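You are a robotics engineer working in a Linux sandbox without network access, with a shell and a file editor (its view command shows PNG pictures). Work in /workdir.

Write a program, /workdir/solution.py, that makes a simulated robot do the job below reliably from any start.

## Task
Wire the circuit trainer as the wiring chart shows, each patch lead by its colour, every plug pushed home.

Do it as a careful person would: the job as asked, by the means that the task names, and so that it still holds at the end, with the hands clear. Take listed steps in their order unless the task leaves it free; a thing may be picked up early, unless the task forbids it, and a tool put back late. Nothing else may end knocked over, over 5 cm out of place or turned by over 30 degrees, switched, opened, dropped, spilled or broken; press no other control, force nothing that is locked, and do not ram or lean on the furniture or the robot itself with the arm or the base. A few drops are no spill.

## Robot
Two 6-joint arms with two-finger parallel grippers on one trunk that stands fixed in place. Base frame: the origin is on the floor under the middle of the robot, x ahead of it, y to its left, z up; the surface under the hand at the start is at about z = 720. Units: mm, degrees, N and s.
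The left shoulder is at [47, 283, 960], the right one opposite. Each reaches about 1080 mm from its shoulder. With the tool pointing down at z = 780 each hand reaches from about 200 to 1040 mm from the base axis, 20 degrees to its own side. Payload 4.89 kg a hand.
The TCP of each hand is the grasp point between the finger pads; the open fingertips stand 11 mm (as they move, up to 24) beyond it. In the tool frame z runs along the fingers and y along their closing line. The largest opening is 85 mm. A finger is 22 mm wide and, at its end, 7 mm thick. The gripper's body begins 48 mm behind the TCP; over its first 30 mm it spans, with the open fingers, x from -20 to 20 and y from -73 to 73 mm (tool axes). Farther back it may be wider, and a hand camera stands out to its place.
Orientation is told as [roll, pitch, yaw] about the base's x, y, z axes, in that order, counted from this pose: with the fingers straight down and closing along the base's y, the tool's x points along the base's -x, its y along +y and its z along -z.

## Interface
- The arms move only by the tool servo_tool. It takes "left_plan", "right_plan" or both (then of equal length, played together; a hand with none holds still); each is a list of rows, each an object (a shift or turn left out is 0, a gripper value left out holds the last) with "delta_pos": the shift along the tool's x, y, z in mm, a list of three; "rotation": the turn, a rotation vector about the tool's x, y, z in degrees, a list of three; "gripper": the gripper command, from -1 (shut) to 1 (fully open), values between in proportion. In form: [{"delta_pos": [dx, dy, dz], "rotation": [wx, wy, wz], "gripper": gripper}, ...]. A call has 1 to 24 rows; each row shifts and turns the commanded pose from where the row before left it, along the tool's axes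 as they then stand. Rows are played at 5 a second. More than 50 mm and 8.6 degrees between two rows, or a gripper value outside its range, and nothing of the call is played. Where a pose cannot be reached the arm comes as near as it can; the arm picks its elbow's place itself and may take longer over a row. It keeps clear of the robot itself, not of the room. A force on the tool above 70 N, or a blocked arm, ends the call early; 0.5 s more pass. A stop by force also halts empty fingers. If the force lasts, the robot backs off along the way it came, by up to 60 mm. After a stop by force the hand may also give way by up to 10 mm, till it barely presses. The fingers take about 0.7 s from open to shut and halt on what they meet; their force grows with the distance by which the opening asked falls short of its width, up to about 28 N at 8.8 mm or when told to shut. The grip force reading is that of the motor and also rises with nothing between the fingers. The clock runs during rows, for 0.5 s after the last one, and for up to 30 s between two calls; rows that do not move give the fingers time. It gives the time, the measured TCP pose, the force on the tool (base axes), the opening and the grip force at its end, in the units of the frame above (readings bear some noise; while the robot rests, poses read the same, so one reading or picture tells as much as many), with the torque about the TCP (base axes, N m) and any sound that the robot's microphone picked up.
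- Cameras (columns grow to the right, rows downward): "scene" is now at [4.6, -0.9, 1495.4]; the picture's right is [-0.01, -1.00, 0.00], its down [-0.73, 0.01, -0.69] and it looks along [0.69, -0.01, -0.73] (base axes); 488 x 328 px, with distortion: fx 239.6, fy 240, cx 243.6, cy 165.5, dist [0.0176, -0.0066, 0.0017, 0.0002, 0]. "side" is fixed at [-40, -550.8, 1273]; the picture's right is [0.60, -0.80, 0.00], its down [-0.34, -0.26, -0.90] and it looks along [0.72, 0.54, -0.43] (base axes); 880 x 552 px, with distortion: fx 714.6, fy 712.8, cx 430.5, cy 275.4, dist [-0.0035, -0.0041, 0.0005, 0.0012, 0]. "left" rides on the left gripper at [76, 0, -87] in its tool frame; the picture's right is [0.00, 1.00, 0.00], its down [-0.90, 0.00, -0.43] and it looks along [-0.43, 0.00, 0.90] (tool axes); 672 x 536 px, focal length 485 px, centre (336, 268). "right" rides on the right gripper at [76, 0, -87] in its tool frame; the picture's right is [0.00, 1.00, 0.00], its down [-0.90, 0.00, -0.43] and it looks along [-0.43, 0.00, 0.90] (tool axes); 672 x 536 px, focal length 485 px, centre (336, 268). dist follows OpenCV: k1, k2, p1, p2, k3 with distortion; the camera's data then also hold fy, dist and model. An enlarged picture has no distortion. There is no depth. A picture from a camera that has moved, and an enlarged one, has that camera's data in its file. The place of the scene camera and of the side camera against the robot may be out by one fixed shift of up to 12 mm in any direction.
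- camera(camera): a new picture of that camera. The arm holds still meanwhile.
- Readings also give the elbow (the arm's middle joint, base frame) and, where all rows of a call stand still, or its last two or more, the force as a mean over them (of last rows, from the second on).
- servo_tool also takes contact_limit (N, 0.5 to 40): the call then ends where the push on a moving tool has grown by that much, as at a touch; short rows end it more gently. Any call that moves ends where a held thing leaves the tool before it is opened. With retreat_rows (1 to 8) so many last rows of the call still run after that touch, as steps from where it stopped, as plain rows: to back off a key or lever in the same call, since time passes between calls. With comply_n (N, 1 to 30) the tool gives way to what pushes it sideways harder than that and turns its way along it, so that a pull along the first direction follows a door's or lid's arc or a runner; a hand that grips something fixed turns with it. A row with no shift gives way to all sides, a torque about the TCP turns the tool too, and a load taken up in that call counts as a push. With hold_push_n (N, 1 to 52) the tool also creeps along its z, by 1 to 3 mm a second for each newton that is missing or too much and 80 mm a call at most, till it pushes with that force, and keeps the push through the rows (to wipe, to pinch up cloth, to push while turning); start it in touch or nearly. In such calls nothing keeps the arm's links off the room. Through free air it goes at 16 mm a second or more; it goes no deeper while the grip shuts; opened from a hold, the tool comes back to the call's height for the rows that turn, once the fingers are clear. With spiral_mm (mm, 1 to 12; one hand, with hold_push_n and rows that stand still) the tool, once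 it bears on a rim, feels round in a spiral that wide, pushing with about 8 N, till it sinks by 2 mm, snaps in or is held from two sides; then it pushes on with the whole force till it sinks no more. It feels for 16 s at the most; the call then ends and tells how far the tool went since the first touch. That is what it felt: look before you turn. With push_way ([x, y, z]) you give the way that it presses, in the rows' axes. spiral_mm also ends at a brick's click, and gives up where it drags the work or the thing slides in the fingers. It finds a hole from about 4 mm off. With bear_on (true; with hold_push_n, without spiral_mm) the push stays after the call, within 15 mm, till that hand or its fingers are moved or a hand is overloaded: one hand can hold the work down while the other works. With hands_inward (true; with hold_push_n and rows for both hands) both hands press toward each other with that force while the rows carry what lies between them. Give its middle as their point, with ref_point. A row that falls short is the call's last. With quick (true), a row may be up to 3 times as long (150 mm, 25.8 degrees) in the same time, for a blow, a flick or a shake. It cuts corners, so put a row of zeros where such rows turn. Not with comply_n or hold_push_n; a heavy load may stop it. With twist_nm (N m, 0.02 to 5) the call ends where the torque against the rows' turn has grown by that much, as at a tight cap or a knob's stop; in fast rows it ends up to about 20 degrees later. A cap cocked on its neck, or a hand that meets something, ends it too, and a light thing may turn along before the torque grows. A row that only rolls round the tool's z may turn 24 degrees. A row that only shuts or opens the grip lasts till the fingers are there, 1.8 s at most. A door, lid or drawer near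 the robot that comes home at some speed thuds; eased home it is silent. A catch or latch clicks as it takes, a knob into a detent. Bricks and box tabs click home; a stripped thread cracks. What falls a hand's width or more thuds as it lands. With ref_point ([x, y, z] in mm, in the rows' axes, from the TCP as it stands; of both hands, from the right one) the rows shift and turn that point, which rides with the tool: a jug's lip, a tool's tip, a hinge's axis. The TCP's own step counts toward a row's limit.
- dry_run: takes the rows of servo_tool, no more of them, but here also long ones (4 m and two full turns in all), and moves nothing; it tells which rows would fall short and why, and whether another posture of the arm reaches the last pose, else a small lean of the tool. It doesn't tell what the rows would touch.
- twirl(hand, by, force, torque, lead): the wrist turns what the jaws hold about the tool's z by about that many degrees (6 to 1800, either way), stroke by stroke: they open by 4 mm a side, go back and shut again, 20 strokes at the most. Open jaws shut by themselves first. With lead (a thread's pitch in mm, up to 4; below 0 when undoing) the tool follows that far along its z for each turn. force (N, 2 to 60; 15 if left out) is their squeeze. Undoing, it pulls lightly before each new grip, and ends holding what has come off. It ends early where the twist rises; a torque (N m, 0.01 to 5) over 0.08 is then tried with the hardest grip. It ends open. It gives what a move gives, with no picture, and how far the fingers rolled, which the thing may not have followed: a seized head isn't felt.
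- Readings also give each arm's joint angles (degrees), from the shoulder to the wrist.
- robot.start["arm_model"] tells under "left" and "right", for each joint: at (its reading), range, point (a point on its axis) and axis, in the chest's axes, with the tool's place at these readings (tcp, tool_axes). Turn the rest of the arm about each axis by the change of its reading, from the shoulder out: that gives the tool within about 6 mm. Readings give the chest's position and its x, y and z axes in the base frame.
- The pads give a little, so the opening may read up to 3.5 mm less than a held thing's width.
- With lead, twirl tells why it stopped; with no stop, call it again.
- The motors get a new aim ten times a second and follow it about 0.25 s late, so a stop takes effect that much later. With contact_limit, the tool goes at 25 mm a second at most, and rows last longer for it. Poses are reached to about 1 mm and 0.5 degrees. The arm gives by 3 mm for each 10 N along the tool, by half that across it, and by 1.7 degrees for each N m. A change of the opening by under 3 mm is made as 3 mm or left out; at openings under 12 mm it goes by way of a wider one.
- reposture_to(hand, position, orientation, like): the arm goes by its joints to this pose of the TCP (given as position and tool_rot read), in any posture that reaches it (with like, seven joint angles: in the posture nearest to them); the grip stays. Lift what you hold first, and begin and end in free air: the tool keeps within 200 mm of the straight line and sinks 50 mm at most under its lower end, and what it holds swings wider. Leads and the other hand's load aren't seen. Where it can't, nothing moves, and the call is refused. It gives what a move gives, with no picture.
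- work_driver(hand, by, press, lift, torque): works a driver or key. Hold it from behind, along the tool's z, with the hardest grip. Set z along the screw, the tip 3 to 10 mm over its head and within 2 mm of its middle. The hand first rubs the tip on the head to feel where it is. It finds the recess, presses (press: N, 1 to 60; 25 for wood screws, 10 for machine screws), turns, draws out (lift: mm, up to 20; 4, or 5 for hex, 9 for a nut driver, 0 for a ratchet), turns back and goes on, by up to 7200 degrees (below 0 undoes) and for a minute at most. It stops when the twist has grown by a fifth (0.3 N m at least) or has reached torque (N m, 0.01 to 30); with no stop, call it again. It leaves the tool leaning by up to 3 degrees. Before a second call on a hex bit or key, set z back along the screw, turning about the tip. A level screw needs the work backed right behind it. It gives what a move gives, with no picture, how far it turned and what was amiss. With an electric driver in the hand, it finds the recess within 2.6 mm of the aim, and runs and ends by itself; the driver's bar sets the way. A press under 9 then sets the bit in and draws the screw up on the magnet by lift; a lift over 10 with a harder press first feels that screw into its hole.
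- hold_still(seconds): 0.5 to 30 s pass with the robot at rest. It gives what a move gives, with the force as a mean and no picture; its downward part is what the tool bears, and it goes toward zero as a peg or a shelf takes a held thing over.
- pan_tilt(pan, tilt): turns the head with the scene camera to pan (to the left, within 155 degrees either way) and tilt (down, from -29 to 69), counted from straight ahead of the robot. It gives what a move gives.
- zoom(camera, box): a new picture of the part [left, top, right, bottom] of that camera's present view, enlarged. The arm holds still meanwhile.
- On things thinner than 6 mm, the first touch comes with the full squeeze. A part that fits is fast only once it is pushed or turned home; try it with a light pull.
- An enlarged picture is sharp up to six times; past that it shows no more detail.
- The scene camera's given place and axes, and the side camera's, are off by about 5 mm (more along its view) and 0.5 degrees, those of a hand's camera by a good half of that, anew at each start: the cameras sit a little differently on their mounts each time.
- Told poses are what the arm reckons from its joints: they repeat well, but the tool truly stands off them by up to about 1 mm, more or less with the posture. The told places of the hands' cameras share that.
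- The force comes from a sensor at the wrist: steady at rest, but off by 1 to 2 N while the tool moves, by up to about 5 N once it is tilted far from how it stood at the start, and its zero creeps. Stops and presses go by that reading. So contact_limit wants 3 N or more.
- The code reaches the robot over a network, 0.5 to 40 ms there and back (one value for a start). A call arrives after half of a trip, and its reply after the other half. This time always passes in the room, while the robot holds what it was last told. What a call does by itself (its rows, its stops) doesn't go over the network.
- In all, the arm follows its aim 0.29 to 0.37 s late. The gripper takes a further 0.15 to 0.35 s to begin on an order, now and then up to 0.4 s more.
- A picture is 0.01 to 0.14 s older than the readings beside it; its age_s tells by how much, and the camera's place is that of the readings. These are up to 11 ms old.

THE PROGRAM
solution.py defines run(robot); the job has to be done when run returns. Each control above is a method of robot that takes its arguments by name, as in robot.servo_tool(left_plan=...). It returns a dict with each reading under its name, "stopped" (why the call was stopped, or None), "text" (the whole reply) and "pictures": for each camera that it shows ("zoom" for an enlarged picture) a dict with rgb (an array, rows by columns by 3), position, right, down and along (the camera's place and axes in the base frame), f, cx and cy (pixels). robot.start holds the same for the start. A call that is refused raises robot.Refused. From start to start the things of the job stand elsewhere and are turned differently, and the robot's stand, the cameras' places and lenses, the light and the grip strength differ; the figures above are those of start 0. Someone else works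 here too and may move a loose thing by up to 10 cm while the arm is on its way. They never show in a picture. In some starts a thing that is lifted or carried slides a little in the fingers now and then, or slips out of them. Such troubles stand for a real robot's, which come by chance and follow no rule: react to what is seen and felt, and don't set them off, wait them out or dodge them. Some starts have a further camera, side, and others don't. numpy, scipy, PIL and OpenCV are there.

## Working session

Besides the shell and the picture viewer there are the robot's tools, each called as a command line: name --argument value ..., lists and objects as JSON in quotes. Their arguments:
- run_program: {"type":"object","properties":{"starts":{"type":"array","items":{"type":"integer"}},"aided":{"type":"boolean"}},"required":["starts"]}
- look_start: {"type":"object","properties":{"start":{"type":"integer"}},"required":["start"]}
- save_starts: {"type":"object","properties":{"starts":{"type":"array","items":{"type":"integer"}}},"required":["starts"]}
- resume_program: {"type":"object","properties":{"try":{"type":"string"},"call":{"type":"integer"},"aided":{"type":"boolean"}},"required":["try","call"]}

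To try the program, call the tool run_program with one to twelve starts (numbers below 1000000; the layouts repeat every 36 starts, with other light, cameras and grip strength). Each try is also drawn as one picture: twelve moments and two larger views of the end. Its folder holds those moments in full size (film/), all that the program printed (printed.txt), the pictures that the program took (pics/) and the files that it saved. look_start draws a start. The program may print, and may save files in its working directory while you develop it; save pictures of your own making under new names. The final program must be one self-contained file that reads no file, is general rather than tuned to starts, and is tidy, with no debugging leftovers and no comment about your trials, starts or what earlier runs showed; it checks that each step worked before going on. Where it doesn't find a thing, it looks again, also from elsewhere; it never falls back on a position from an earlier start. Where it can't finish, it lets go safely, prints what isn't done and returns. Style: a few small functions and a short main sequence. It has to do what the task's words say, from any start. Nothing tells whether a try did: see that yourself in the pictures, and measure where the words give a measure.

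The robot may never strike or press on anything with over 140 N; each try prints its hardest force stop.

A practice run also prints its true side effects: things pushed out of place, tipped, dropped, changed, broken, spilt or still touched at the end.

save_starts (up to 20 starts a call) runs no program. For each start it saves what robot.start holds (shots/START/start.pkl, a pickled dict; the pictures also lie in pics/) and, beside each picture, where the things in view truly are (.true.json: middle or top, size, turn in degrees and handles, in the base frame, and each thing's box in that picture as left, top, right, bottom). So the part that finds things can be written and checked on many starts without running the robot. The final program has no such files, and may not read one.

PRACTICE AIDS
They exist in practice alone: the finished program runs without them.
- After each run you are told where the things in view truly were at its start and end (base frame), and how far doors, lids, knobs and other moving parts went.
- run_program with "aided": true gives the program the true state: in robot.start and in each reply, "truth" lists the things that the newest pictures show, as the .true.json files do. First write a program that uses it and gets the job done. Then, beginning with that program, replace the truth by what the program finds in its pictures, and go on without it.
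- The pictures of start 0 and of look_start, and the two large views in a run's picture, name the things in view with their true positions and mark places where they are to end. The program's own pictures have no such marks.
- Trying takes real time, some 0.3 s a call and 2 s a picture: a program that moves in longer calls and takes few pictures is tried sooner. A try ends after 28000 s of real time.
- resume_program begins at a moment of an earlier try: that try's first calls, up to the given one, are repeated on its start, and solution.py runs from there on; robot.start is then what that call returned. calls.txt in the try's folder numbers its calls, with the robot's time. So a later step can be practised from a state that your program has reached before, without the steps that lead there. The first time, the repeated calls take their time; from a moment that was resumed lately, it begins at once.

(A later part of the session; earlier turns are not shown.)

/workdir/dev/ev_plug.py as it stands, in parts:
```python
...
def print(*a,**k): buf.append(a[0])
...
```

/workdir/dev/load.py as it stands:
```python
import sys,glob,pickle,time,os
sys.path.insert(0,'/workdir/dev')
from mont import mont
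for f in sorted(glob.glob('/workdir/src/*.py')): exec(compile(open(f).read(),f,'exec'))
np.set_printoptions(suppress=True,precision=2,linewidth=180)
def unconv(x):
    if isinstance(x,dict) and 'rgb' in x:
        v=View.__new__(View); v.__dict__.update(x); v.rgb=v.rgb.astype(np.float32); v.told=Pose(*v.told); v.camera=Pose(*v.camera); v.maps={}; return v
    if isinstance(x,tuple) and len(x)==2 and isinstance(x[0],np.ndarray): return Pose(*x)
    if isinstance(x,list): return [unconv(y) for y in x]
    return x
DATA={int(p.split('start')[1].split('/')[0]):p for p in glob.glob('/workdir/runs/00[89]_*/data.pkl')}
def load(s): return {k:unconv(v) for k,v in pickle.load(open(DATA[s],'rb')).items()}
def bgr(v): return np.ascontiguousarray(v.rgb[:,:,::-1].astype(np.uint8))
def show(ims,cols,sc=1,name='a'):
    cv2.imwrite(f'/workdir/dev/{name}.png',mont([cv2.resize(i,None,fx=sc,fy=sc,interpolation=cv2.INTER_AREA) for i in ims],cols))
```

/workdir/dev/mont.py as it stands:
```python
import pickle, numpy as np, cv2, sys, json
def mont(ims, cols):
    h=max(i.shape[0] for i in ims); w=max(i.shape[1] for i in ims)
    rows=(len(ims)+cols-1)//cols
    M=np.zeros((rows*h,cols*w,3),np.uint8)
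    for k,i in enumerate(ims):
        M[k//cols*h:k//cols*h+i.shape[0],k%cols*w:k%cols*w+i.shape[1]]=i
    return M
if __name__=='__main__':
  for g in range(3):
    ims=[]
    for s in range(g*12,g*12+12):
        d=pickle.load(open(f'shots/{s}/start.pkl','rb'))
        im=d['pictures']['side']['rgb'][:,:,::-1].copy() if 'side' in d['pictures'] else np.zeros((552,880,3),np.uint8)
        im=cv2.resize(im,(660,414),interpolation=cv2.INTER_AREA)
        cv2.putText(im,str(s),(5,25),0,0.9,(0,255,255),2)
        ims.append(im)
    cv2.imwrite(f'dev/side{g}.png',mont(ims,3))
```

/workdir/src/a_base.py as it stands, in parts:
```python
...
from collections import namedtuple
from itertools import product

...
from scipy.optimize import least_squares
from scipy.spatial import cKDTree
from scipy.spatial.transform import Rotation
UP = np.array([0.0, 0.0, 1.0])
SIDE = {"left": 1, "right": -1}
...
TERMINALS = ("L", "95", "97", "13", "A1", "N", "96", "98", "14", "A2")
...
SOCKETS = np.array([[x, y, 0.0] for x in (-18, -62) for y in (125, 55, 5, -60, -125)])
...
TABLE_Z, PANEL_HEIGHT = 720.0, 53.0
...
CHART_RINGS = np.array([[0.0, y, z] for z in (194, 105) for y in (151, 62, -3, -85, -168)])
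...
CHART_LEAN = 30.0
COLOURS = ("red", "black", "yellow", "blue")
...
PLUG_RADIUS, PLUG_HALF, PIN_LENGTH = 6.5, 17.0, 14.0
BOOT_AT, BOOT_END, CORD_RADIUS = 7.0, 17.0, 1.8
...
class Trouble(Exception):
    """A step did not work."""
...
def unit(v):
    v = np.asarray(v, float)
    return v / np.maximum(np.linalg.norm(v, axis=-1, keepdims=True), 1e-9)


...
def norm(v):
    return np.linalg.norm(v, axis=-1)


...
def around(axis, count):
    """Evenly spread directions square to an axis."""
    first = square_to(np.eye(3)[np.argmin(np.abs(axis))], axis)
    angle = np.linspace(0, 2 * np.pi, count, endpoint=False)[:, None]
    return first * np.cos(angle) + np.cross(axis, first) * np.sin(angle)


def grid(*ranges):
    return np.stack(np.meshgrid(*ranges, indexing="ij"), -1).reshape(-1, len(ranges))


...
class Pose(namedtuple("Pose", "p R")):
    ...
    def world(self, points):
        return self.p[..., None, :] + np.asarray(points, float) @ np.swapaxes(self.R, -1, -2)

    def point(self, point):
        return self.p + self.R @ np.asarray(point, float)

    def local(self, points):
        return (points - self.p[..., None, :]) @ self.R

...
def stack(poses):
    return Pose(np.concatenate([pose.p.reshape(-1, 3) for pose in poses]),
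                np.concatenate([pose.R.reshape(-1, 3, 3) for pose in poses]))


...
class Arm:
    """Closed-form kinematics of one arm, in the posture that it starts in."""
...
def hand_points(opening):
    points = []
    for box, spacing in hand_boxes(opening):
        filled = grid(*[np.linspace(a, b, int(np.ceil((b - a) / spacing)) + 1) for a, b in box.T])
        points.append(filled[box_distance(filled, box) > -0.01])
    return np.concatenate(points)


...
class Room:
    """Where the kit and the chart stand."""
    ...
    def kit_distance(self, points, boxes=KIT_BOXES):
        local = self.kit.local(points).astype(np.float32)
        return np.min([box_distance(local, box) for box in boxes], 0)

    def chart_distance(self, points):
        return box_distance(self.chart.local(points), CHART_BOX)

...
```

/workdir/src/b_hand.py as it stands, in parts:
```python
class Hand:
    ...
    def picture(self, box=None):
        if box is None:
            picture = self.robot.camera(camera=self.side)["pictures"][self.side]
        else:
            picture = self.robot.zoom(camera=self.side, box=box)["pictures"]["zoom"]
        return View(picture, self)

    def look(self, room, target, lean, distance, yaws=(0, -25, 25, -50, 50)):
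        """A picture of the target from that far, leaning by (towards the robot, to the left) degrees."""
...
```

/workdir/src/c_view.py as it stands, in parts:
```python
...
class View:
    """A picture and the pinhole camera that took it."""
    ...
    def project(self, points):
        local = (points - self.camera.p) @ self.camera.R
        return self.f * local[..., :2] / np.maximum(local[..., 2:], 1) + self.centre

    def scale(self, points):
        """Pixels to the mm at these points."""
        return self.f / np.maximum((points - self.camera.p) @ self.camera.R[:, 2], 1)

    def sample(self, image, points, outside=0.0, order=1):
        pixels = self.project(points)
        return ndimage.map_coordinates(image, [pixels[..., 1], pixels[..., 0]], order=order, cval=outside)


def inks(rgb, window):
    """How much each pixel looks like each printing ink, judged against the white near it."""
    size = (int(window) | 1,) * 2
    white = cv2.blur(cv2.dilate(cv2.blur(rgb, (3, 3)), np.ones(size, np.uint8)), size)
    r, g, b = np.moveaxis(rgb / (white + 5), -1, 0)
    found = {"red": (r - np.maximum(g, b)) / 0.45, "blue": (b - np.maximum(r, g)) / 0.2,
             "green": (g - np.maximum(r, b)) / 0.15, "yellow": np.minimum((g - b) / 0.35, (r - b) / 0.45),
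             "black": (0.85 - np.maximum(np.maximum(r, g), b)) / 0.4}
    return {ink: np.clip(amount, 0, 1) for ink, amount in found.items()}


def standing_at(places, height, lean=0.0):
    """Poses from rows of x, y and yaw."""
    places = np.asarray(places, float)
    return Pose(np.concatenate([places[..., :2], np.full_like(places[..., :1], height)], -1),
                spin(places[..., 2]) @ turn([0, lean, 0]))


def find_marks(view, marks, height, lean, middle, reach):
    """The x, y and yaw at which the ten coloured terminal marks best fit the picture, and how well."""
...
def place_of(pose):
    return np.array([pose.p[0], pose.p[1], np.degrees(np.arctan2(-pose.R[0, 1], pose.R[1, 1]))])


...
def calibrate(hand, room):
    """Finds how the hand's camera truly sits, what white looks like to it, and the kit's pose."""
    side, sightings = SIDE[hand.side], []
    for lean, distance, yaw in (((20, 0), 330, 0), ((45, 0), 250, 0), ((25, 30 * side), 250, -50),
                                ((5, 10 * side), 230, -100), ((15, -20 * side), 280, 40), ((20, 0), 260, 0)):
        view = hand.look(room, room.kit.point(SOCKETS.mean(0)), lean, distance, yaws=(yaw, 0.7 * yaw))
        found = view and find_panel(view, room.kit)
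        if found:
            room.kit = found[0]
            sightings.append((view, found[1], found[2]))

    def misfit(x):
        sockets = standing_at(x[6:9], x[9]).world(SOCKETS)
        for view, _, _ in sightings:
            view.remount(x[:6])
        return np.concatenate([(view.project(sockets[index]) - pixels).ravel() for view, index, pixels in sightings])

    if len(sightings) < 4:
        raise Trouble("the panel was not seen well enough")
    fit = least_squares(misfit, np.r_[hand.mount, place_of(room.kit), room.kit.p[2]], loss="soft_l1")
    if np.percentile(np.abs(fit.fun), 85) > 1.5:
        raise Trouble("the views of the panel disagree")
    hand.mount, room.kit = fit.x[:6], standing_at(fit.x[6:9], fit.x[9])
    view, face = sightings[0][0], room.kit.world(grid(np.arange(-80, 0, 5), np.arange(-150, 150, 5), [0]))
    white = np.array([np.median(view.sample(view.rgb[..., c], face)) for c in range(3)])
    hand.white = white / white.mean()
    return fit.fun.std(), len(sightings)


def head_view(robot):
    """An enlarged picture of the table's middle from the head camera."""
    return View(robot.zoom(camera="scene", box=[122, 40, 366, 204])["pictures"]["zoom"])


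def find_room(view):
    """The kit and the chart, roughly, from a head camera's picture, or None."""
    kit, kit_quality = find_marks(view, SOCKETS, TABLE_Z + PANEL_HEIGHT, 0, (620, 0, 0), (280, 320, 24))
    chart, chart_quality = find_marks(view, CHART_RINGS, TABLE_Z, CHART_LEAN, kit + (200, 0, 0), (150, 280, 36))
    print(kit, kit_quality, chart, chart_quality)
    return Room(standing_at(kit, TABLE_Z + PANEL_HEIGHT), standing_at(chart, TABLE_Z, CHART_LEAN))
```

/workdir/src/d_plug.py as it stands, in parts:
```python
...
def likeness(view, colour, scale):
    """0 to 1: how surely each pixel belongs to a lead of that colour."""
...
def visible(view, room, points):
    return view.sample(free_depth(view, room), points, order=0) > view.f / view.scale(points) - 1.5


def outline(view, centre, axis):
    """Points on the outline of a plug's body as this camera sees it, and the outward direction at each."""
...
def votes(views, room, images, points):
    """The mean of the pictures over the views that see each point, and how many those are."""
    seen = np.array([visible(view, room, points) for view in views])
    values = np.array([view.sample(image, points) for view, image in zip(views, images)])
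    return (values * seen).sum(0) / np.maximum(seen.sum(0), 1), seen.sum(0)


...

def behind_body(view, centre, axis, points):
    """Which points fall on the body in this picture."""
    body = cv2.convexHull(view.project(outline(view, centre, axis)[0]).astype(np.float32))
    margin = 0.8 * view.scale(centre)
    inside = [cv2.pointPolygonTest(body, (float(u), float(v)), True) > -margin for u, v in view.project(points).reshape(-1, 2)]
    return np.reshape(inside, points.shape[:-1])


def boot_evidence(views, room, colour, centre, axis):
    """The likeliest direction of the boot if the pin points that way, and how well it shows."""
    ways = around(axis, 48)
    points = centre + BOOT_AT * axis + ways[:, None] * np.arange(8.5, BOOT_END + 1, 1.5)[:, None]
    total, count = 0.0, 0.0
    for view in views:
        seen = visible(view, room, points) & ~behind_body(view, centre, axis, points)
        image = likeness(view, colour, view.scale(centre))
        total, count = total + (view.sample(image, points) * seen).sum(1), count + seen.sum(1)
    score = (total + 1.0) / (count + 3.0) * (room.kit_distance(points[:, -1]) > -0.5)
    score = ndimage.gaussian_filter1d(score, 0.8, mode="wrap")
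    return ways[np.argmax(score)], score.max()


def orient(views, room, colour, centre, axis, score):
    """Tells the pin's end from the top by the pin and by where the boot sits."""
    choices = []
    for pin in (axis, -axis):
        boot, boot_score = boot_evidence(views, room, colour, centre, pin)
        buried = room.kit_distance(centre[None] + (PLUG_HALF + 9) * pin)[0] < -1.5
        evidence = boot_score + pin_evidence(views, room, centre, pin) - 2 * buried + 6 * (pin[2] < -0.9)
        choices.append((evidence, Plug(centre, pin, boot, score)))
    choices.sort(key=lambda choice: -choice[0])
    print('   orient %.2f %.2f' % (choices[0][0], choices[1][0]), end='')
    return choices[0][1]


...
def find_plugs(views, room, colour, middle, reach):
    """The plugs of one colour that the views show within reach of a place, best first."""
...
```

View /workdir/dev/a.png

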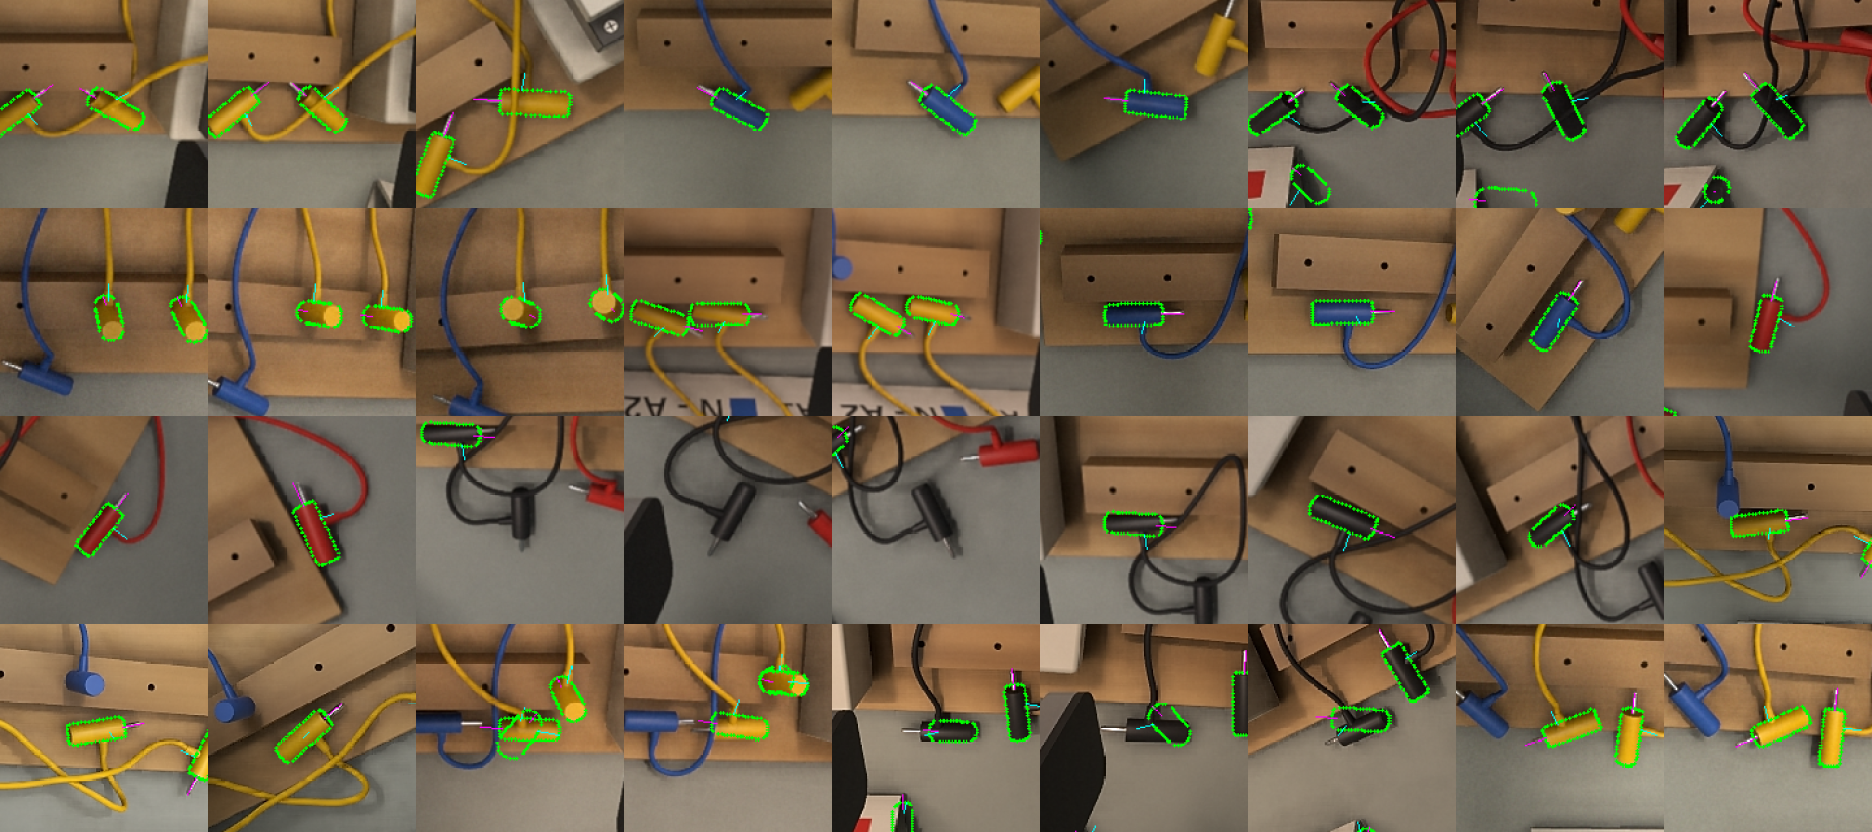

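View /workdir/start0/pics/000_side.png

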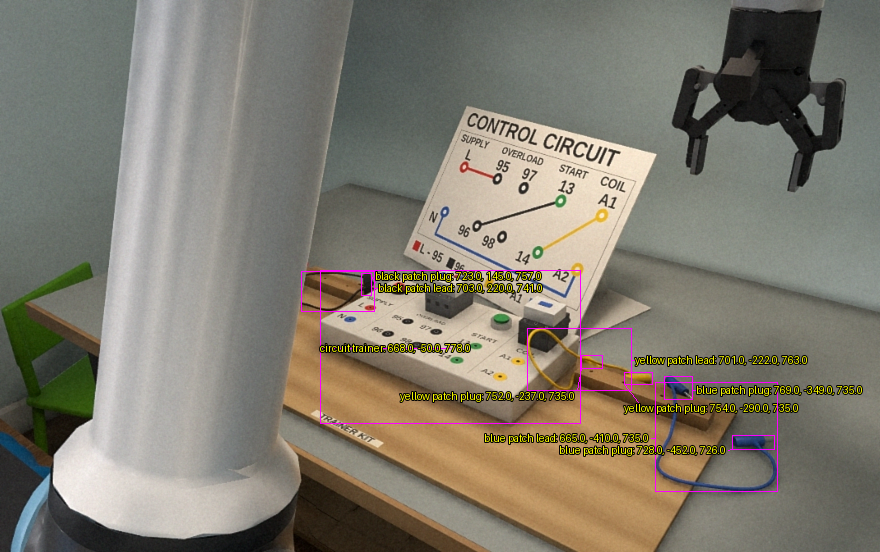

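```bash
cd /workdir && cat > dev/t_chart.py <<'EOF'
exec(open('/workdir/dev/load.py').read())
ims=[]
for s in sorted(DATA):
    D=load(s)
    T=[t for t in D['truth'] if 'chart' in t['name']][0]
    out=[]
    for side in SIDE:
        v=D['chart',side]
        if v is None: out.append(None); continue
        pl,q=find_marks(v,CHART_RINGS,TABLE_Z,CHART_LEAN,place_of(D['chartpose']),(42,42,9))
        ch=standing_at(pl,TABLE_Z,CHART_LEAN)
        out.append((pl.round(1),round(float(q),2),ch.local(np.array([T['centre']],float))[0].round(1)))
        if side=='left':
            pts=ch.world(grid([0],np.arange(230,-230,-1.),np.arange(320,-20,-1.))).reshape(460,340,3).transpose(1,0,2)
            ims.append(np.stack([v.sample(v.rgb[...,c],pts) for c in (2,1,0)],-1).astype(np.uint8))
    print(s,place_of(D['chartpose']),T['yaw'],out)
show(ims[:6],3,1)
print(T)
import pickle
st=pickle.load(open('shots/0/start.pkl','rb')); print(st['arm_model']['left']['range']); a=Arm(st,'left'); print(a.hand_length,a.upper,a.fore,a.link,a.offset,a.base)
EOF
python dev/t_chart.py
```

```text
Traceback (most recent call last):
  File "/workdir/dev/t_chart.py", line 5, in <module>
    T=[t for t in D['truth'] if 'chart' in t['name']][0]
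      ~~~~~~~~~~~~~~~~~~~~~~~~~~~~~~~~~~~~~~~~~~~~~~~^^^
IndexError: list index out of range
```

View /workdir/dev/a.png

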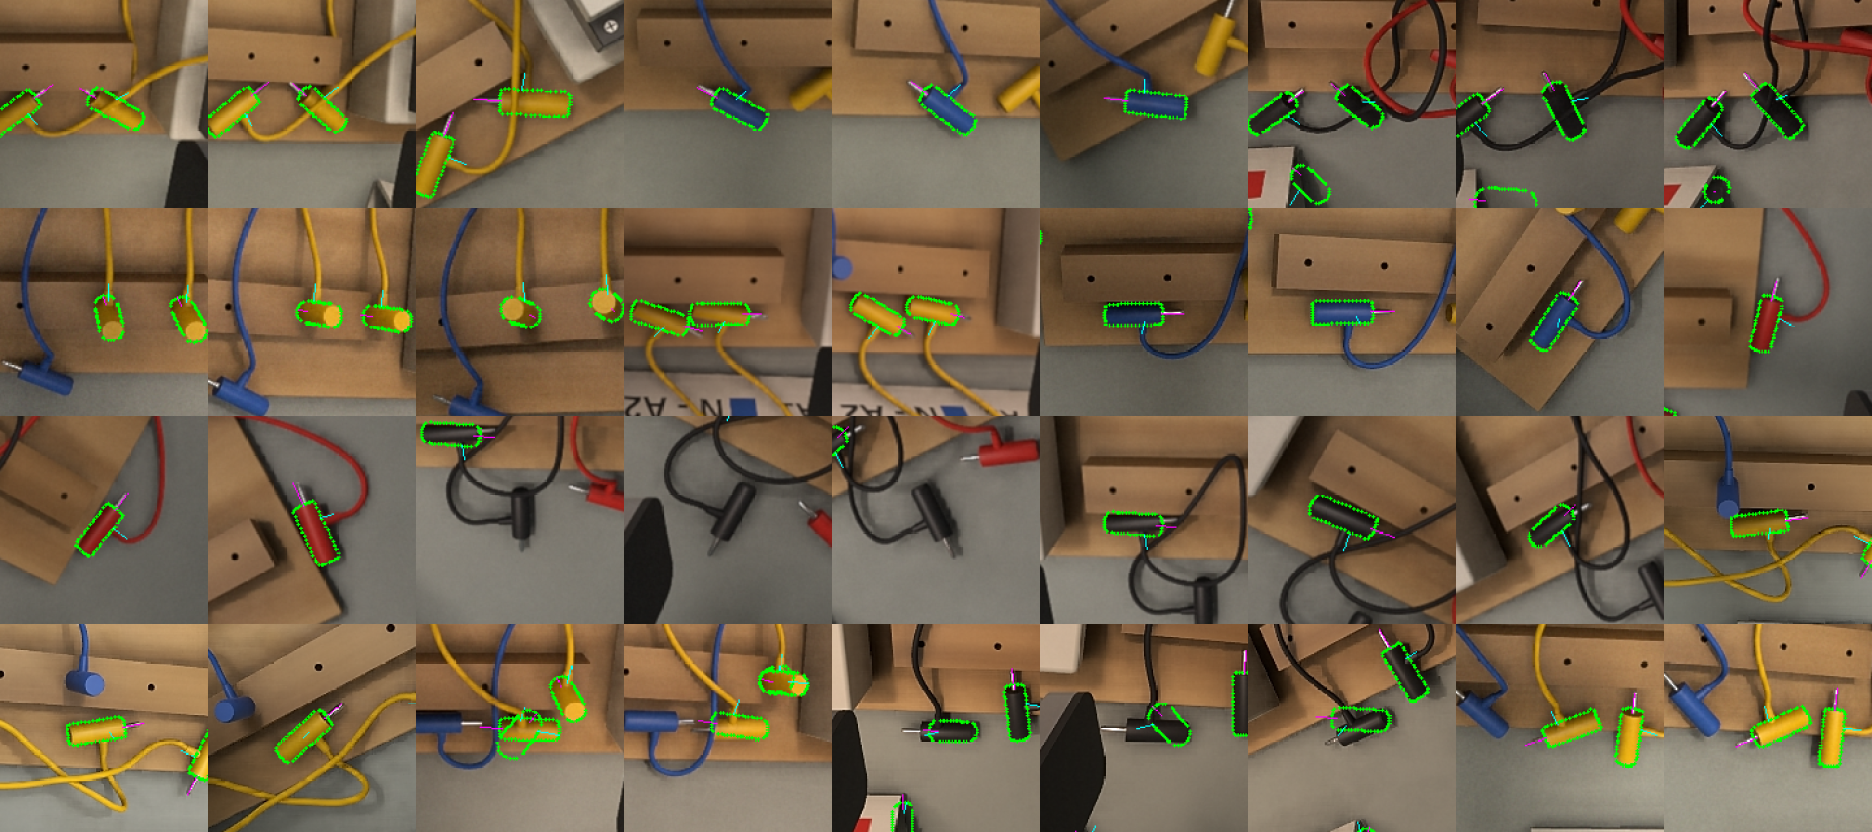

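```bash
cd /workdir && sed -i "/T=\[t for/d; s/,ch.local(np.array(\[T\['centre'\]\],float))\[0\].round(1)))/))/; s/T\['yaw'\],//; s/^print(T)/print(set(t['name'] for t in D['truth']))/" dev/t_chart.py && python dev/t_chart.py
```

```text
0 [892.   29.  -16.5] [(array([864.,  26., -16.]), 0.63), (array([865.,  30., -16.]), 0.61)]
1 [744.  -5.   3.] [(array([732. , -14. ,   3.5]), 0.63), (array([735., -11.,   3.]), 0.63)]
5 [864. -83.  -2.] [(array([859. , -77. ,  -2.5]), 0.63), (array([859., -74.,  -2.]), 0.62)]
8 [797.   67.   -0.5] [(array([819. ,  62. ,  -0.5]), 0.63), (array([818. ,  66. ,  -1.5]), 0.63)]
12 [853.  65.   1.] [(array([850.,  48.,   1.]), 0.63), (array([851. ,  48. ,   1.5]), 0.63)]
13 [ 869.  -118.    -2.5] [(array([ 844., -121.,   -2.]), 0.63), (array([ 845., -118.,   -2.]), 0.63)]
17 [914. -34.  13.] [(array([910., -31.,  13.]), 0.62), (array([909. , -28. ,  12.5]), 0.63)]
19 [861. -11.  -0.] [(array([861.,  -3.,   0.]), 0.63), (array([862.,   0.,   0.]), 0.62)]
22 [ 820. -175.    8.] [(array([ 790. , -178. ,    8.5]), 0.63), (array([ 789., -176.,    9.]), 0.63)]
23 [733.   31.    0.5] [(array([719.,  27.,   1.]), 0.63), (array([721.,  29.,   1.]), 0.62)]
25 [763.  -99.   -2.5] [(array([762., -93.,  -3.]), 0.63), (array([760. , -92. ,  -2.5]), 0.62)]
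30 [715.   4.   2.] [(array([717. ,   0. ,   1.5]), 0.63), (array([718.,   4.,   1.]), 0.63)]
32 [697.   28.  -13.5] [(array([707.,  26., -14.]), 0.63), (array([707. ,  30. , -14.5]), 0.62)]
35 [880.  -6.   1.] [(array([881.,  -9.,   1.]), 0.62), (array([877. ,  -7. ,   1.5]), 0.63)]
{'yellow patch plug', 'black patch lead', 'red patch plug', 'blue patch lead', 'yellow patch lead', 'red patch lead', 'black patch plug', 'blue patch plug'}
[[-170.0, 170.0], [-95.0, 112.0], [0.0, 0.0], [2.0, 164.0], [-66.0, 273.0], [-170.0, 170.0], [-175.0, 175.0]]
242.0484399999999 425.03638747510763 392.0391876111837 99.96156437379916 -134.04378837630364 [ 60.2 420.1 960.1]
```

View /workdir/dev/a.png

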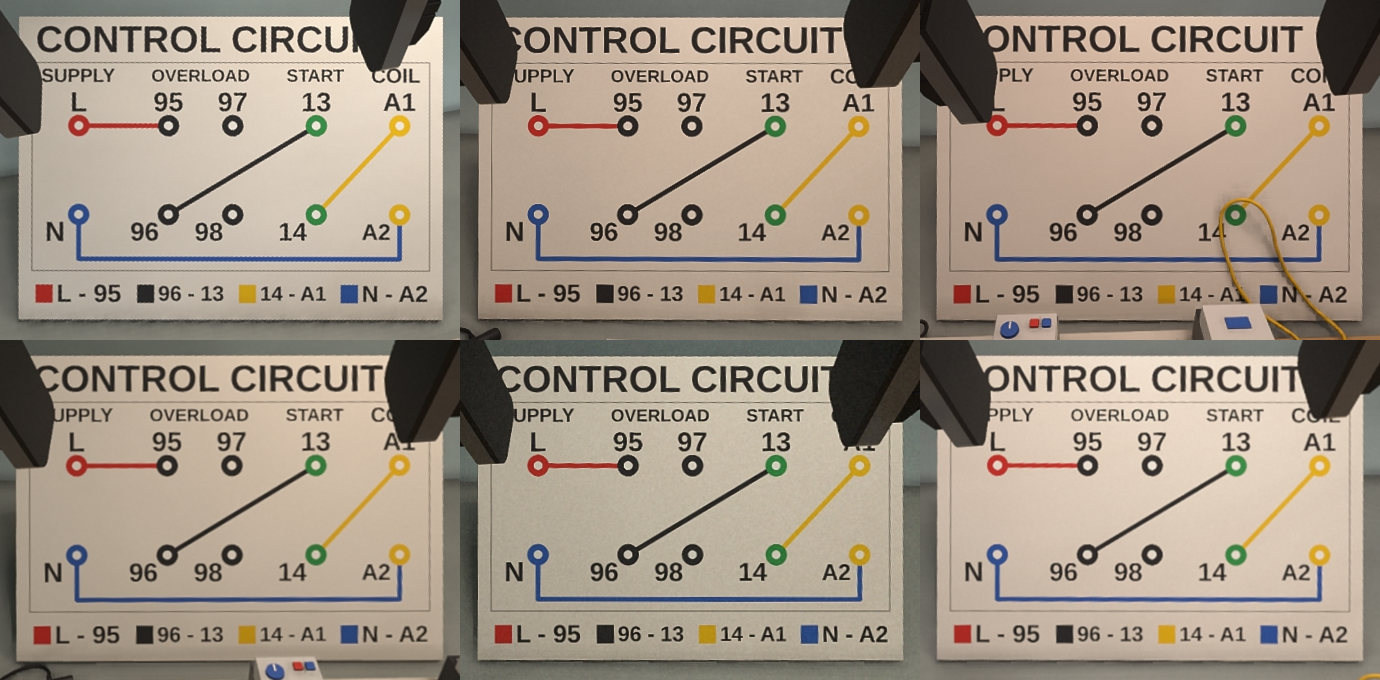

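```bash
cd /workdir && df -h . | tail -1 && python - <<'EOF'
import re
s=open('src/c_view.py').read()
i=s.index('def head_view')
s=s[:i]+'''def find_room(robot):
    """The kit and the chart, roughly, as the head camera shows them."""
    for pan, tilt in ((None, None), (0, 44), (15, 44), (-15, 44), (0, 32)):
        if pan is not None:
            robot.pan_tilt(pan=pan, tilt=tilt)
        view = View(robot.zoom(camera="scene", box=[122, 40, 366, 204])["pictures"]["zoom"])
        kit, kit_quality = find_marks(view, SOCKETS, TABLE_Z + PANEL_HEIGHT, 0, (620, 0, 0), (280, 320, 24))
        chart, chart_quality = find_marks(view, CHART_RINGS, TABLE_Z, CHART_LEAN, kit + (200, 0, 0), (150, 280, 36))
        if min(kit_quality, chart_quality) > 0.45:
            return Room(standing_at(kit, TABLE_Z + PANEL_HEIGHT), standing_at(chart, TABLE_Z, CHART_LEAN))
    raise Trouble("the trainer and its chart were not found")


def drawn_wire(view, chart, ink):
    """The two terminals that a line of this ink joins, straight or by a square detour, or None."""
    best, ends = 20, None
    for (first, a), (second, b) in combinations(zip(TERMINALS, CHART_RINGS), 2):
        for detour in np.r_[0, -60:-20:3, 21:61:3] if a[2] == b[2] else [0]:
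            corners = [a, a + detour * UP, b + detour * UP, b]
            line = np.concatenate([np.linspace(p, q, int(norm(q - p) / 2)) for p, q in zip(corners, corners[1:])])
            inked = view.sample(ink, chart.world(line[norm(line[:, None] - CHART_RINGS).min(1) > 12])) > 0.4
            score = 2 * inked.sum() - 10 * (~inked).sum()
            if score > best:
                best, ends = score, (first, second)
    return ends


def read_chart(hand, room):
    """The pair of terminals for each colour; also settles where the chart stands."""
    for lean in ((48, 10), (40, -15), (55, 25), (35, 0)):
        view = hand.look(room, room.chart.point([0, 0, 165]), (lean[0], lean[1] * SIDE[hand.side]), 480)
        if view is None:
            continue
        place, quality = find_marks(view, CHART_RINGS, TABLE_Z, CHART_LEAN, place_of(room.chart), (49, 49, 9))
        if quality > 0.5:
            room.chart = standing_at(place, TABLE_Z, CHART_LEAN)
            maps = inks(view.rgb, 36 * view.scale(room.chart.point([0, 0, 150])))
            wiring = {colour: drawn_wire(view, room.chart, cv2.dilate(maps[colour], None)) for colour in COLOURS}
            if all(wiring.values()) and len(set(sum(wiring.values(), ()))) == 2 * len(COLOURS):
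                return wiring
    raise Trouble("the chart could not be read")
'''
s=s.replace("    return fit.fun.std(), len(sightings)\n","")
open('src/c_view.py','w').write(s)
s=open('src/a_base.py').read()
s=s.replace("from itertools import product","from itertools import combinations, product")
open('src/a_base.py','w').write(s)
EOF
cat > dev/t_chart.py <<'EOF'
exec(open('/workdir/dev/load.py').read())
for s in sorted(DATA):
    D=load(s)
    for side in SIDE:
        v=D['chart',side]; t=time.time()
        pl,q=find_marks(v,CHART_RINGS,TABLE_Z,CHART_LEAN,place_of(D['chartpose']),(42,42,9))
        ch=standing_at(pl,TABLE_Z,CHART_LEAN)
        maps = inks(v.rgb, 36 * v.scale(ch.point([0, 0, 150])))
        w={c: drawn_wire(v, ch, cv2.dilate(maps[c], None)) for c in COLOURS}
        if w!={'red':('L','95'),'black':('13','96'),'yellow':('A1','14'),'blue':('N','A2')}: print(s,side,w)
print(time.time()-t, len(hand_points(22)))
EOF
python dev/t_chart.py
```

```text
/dev/vda        252G  2.4G   79G   3% /
0 left {'red': ('L', '95'), 'black': ('N', 'A2'), 'yellow': ('A1', '14'), 'blue': ('N', 'A2')}
0 right {'red': ('L', '95'), 'black': ('N', 'A2'), 'yellow': ('A1', '14'), 'blue': ('N', 'A2')}
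1 left {'red': ('L', '95'), 'black': ('N', 'A2'), 'yellow': ('A1', '14'), 'blue': ('N', 'A2')}
1 right {'red': ('L', '95'), 'black': ('N', 'A2'), 'yellow': ('A1', '14'), 'blue': ('N', 'A2')}
5 left {'red': ('L', '95'), 'black': ('N', 'A2'), 'yellow': ('A1', '14'), 'blue': ('N', 'A2')}
5 right {'red': ('L', '95'), 'black': ('N', 'A2'), 'yellow': ('A1', '14'), 'blue': ('N', 'A2')}
8 left {'red': ('L', '95'), 'black': ('N', 'A2'), 'yellow': ('A1', '14'), 'blue': ('N', 'A2')}
8 right {'red': ('L', '95'), 'black': ('N', 'A2'), 'yellow': ('A1', '14'), 'blue': ('N', 'A2')}
12 left {'red': ('L', '95'), 'black': ('N', 'A2'), 'yellow': ('A1', '14'), 'blue': ('N', 'A2')}
12 right {'red': ('L', '95'), 'black': ('N', 'A2'), 'yellow': ('A1', '14'), 'blue': ('N', 'A2')}
13 left {'red': ('L', '95'), 'black': ('N', 'A2'), 'yellow': ('A1', '14'), 'blue': ('N', 'A2')}
13 right {'red': ('L', '95'), 'black': ('N', 'A2'), 'yellow': ('A1', '14'), 'blue': ('N', 'A2')}
17 left {'red': ('L', '95'), 'black': ('N', 'A2'), 'yellow': ('A1', '14'), 'blue': ('N', 'A2')}
17 right {'red': ('L', '95'), 'black': ('N', 'A2'), 'yellow': ('A1', '14'), 'blue': ('N', 'A2')}
19 left {'red': ('L', '95'), 'black': ('N', 'A2'), 'yellow': ('A1', '14'), 'blue': ('N', 'A2')}
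19 right {'red': ('L', '95'), 'black': ('N', 'A2'), 'yellow': ('A1', '14'), 'blue': ('N', 'A2')}
22 left {'red': ('L', '95'), 'black': ('N', 'A2'), 'yellow': ('A1', '14'), 'blue': ('N', 'A2')}
22 right {'red': ('L', '95'), 'black': ('N', 'A2'), 'yellow': ('A1', '14'), 'blue': ('N', 'A2')}
23 left {'red': ('L', '95'), 'black': ('N', 'A2'), 'yellow': ('A1', '14'), 'blue': ('N', 'A2')}
23 right {'red': ('L', '95'), 'black': ('N', 'A2'), 'yellow': ('A1', '14'), 'blue': ('N', 'A2')}
25 left {'red': ('L', '95'), 'black': ('N', 'A2'), 'yellow': ('A1', '14'), 'blue': ('N', 'A2')}
25 right {'red': ('L', '95'), 'black': ('N', 'A2'), 'yellow': ('A1', '14'), 'blue': ('N', 'A2')}
30 left {'red': ('L', '95'), 'black': ('N', 'A2'), 'yellow': ('A1', '14'), 'blue': ('N', 'A2')}
30 right {'red': ('L', '95'), 'black': ('N', 'A2'), 'yellow': ('A1', '14'), 'blue': ('N', 'A2')}
32 left {'red': ('L', '95'), 'black': ('N', 'A2'), 'yellow': ('A1', '14'), 'blue': ('N', 'A2')}
32 right {'red': ('L', '95'), 'black': ('N', 'A2'), 'yellow': ('A1', '14'), 'blue': ('N', 'A2')}
35 left {'red': ('L', '95'), 'black': ('N', 'A2'), 'yellow': ('A1', '14'), 'blue': ('N', 'A2')}
35 right {'red': ('L', '95'), 'black': ('N', 'A2'), 'yellow': ('A1', '14'), 'blue': ('N', 'A2')}
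0.46781063079833984 558
```

```bash
cd /workdir && python - <<'EOF'
s=open('src/c_view.py').read()
s=s.replace('''"yellow": np.minimum((g - b) / 0.35, (r - b) / 0.45),
             "black": (0.85 - np.maximum(np.maximum(r, g), b)) / 0.4}
''','''"yellow": np.minimum((g - b) / 0.35, (r - b) / 0.45)}
    found["black"] = (0.85 - np.maximum(np.maximum(r, g), b)) / 0.4 - np.maximum(found["blue"], 0)
''')
open('src/c_view.py','w').write(s)
EOF
python dev/t_chart.py
```

```text
0.4629523754119873 558
```

```bash
cd /workdir && cat >> src/d_plug.py <<'EOF'


def boot_points(plug, end=BOOT_END):
    return plug.centre + BOOT_AT * plug.pin + np.outer(np.arange(PLUG_RADIUS, end + 1, 2), plug.boot)


def lead_points(views, room, middle, reach, height, without=None, step=2.5):
    """The points round a place that the views agree belong to some lead, other than one plug's own."""
    span = np.arange(-reach, reach, step)
    points = grid(middle[0] + span, middle[1] + span, np.arange(TABLE_Z + 1.5, middle[2] + height, step))
    masks = []
    for view in views:
        scale = view.scale(middle)
        disc = cv2.getStructuringElement(cv2.MORPH_ELLIPSE, (int(0.6 * step * scale) | 1,) * 2)
        masks.append(sum(cv2.dilate((likeness(view, colour, scale) > 0.5).astype(np.uint8), disc) << bit
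                         for bit, colour in enumerate(COLOURS)))
    points = points[np.sum([view.sample(mask, points, order=0) > 0 for view, mask in zip(views, masks)], 0) >= 3]
    points = points[(room.kit_distance(points) > 1) & (room.chart_distance(points) > 2)]
    hits, misses = np.zeros((len(COLOURS), len(points))), np.zeros(len(points))
    for view, mask in zip(views, masks):
        seen, found = visible(view, room, points), view.sample(mask, points, order=0)
        if without:
            seen &= ~covered(view, without, points)
        hits += seen & (found >> np.arange(len(COLOURS))[:, None] & 1 > 0)
        misses += seen & (found == 0)
    return points[(hits.max(0) >= 3) & (misses == 0)]


def covered(view, plug, points):
    """Which points fall on a plug's body or boot in this picture."""
    boot = cKDTree(view.project(boot_points(plug))).query(view.project(points))[0] < 4.5 * view.scale(plug.centre)
    return boot | behind_body(view, plug.centre, plug.pin, points, 2.0)


def trace_cord(views, room, colour, plug, length=110):
    """Points 4 mm apart along the cord from a plug's boot on, as far as it can be followed."""
    images = [cv2.GaussianBlur(likeness(view, colour, view.scale(plug.centre)), (0, 0), 1.3 * view.scale(plug.centre))
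              for view in views]
    cord = list(boot_points(plug)[[1, 3, 5]])
    while 4 * len(cord) < length:
        way = unit(cord[-1] - cord[-3])
        bends = np.linspace(0, 0.8, 9)[:, None, None] * around(way, 16)
        ways = unit(way + bends).reshape(-1, 3)
        ahead = cord[-1] + ways[:, None] * np.array([4.0, 7.0, 10.0])[:, None]
        score = votes(views, room, images, ahead)[0].mean(1) * (room.kit_distance(ahead[:, 0]) > 0.8) + 0.15 * (ways @ way - 1)
        if score.max() < 0.5:
            break
        cord.append(ahead[np.argmax(score), 0])
    return np.array(cord)
EOF
python - <<'EOF'
s=open('/workdir/src/d_plug.py').read()
a=s.index('def behind_body'); b=s.index('def boot_evidence')
s=s[:a]+'''def behind_body(view, centre, axis, points, margin=0.8):
    """Which points fall on the body in this picture, or within a margin of it."""
    rim, outward = outline(view, centre, axis)
    sides = ConvexHull(view.project(rim + margin * outward)).equations
    return (view.project(points) @ sides[:, :2].T + sides[:, 2]).max(-1) < 0


'''+s[b:]
s=s.replace("    print('   orient %.2f %.2f' % (choices[0][0], choices[1][0]), end='')\n","")
s=s.replace("""    choices.sort(key=lambda choice: -choice[0])
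    return choices[0][1]""","""    return max(choices, key=lambda choice: choice[0])[1]""")
open('/workdir/src/d_plug.py','w').write(s)
s=open('/workdir/src/a_base.py').read()
s=s.replace("import cKDTree","import ConvexHull, cKDTree")
open('/workdir/src/a_base.py','w').write(s)
EOF
cat >> dev/load.py <<'EOF'
def draw(v,plugs,pts=None,cord=None):
    im=bgr(v)
    if pts is not None and len(pts):
        for q in v.project(pts): cv2.circle(im,tuple(q.round().astype(int)),0,(255,255,255),-1)
    for p in plugs:
        for q in v.project(outline(v,p.centre,p.pin)[0]): cv2.circle(im,tuple(q.round().astype(int)),1,(0,255,0),-1)
        for a,b,c in ((p.centre+17*p.pin,p.centre+31*p.pin,(255,0,255)),(p.centre+7*p.pin+7*p.boot,p.centre+7*p.pin+17*p.boot,(255,255,0))):
            cv2.line(im,*[tuple(v.project(x).round().astype(int)) for x in (a,b)],c,1)
    if cord is not None:
        for q in v.project(cord): cv2.circle(im,tuple(q.round().astype(int)),2,(255,0,255),-1)
    return im
def crop(im,v,p,r):
    c=np.clip(v.project(np.array(p,float)).astype(int),r,[im.shape[1]-r,im.shape[0]-r]); return im[c[1]-r:c[1]+r,c[0]-r:c[0]+r]
def refit_chart(D):
    pl,q=find_marks(D['chart','left'],CHART_RINGS,TABLE_Z,CHART_LEAN,place_of(D['chartpose']),(42,42,9))
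    return standing_at(pl,TABLE_Z,CHART_LEAN)
EOF
cat > dev/t_hull.py <<'EOF'
exec(open('/workdir/dev/load.py').read())
ims=[]
for s in eval(sys.argv[1]):
    D=load(s); ch=refit_chart(D)
    for col in COLOURS:
        side='left' if col in('red','black') else 'right'
        room=Room(D['kit',side],ch)
        T=[t for t in D['truth'] if t['name']==col+' patch plug']
        views=[v for v in D['close',col] if v]
        plugs=find_plugs(views,room,col,np.array(T[0]['centre']),60)
        p=min(plugs,key=lambda p:norm(p.centre-T[0]['centre']))
        t=time.time(); pts=lead_points(views,room,p.centre,90,100,p); t1=time.time(); cord=trace_cord(views,room,col,p)
        print(s,col,len(views),len(pts),len(cord),round(t1-t,2),round(time.time()-t1,2))
        ims.append(crop(draw(views[0],[p],pts,cord),views[0],p.centre,200))
show(ims,4,1)
EOF
python dev/t_hull.py [0,5,13]
```

```text
0 red 4 2020 19 0.91 0.02
0 black 4 988 28 0.25 0.06
0 yellow 4 1052 26 0.7 0.03
0 blue 4 796 28 0.84 0.03
5 red 4 778 28 0.91 0.03
5 black 3 1953 28 0.14 0.02
5 yellow 3 2000 7 0.62 0.01
5 blue 3 2522 28 0.64 0.02
13 red 4 826 28 0.75 0.03
13 black 2 0 28 0.08 0.02
13 yellow 3 1565 28 0.56 0.02
13 blue 4 2750 28 0.82 0.03
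```

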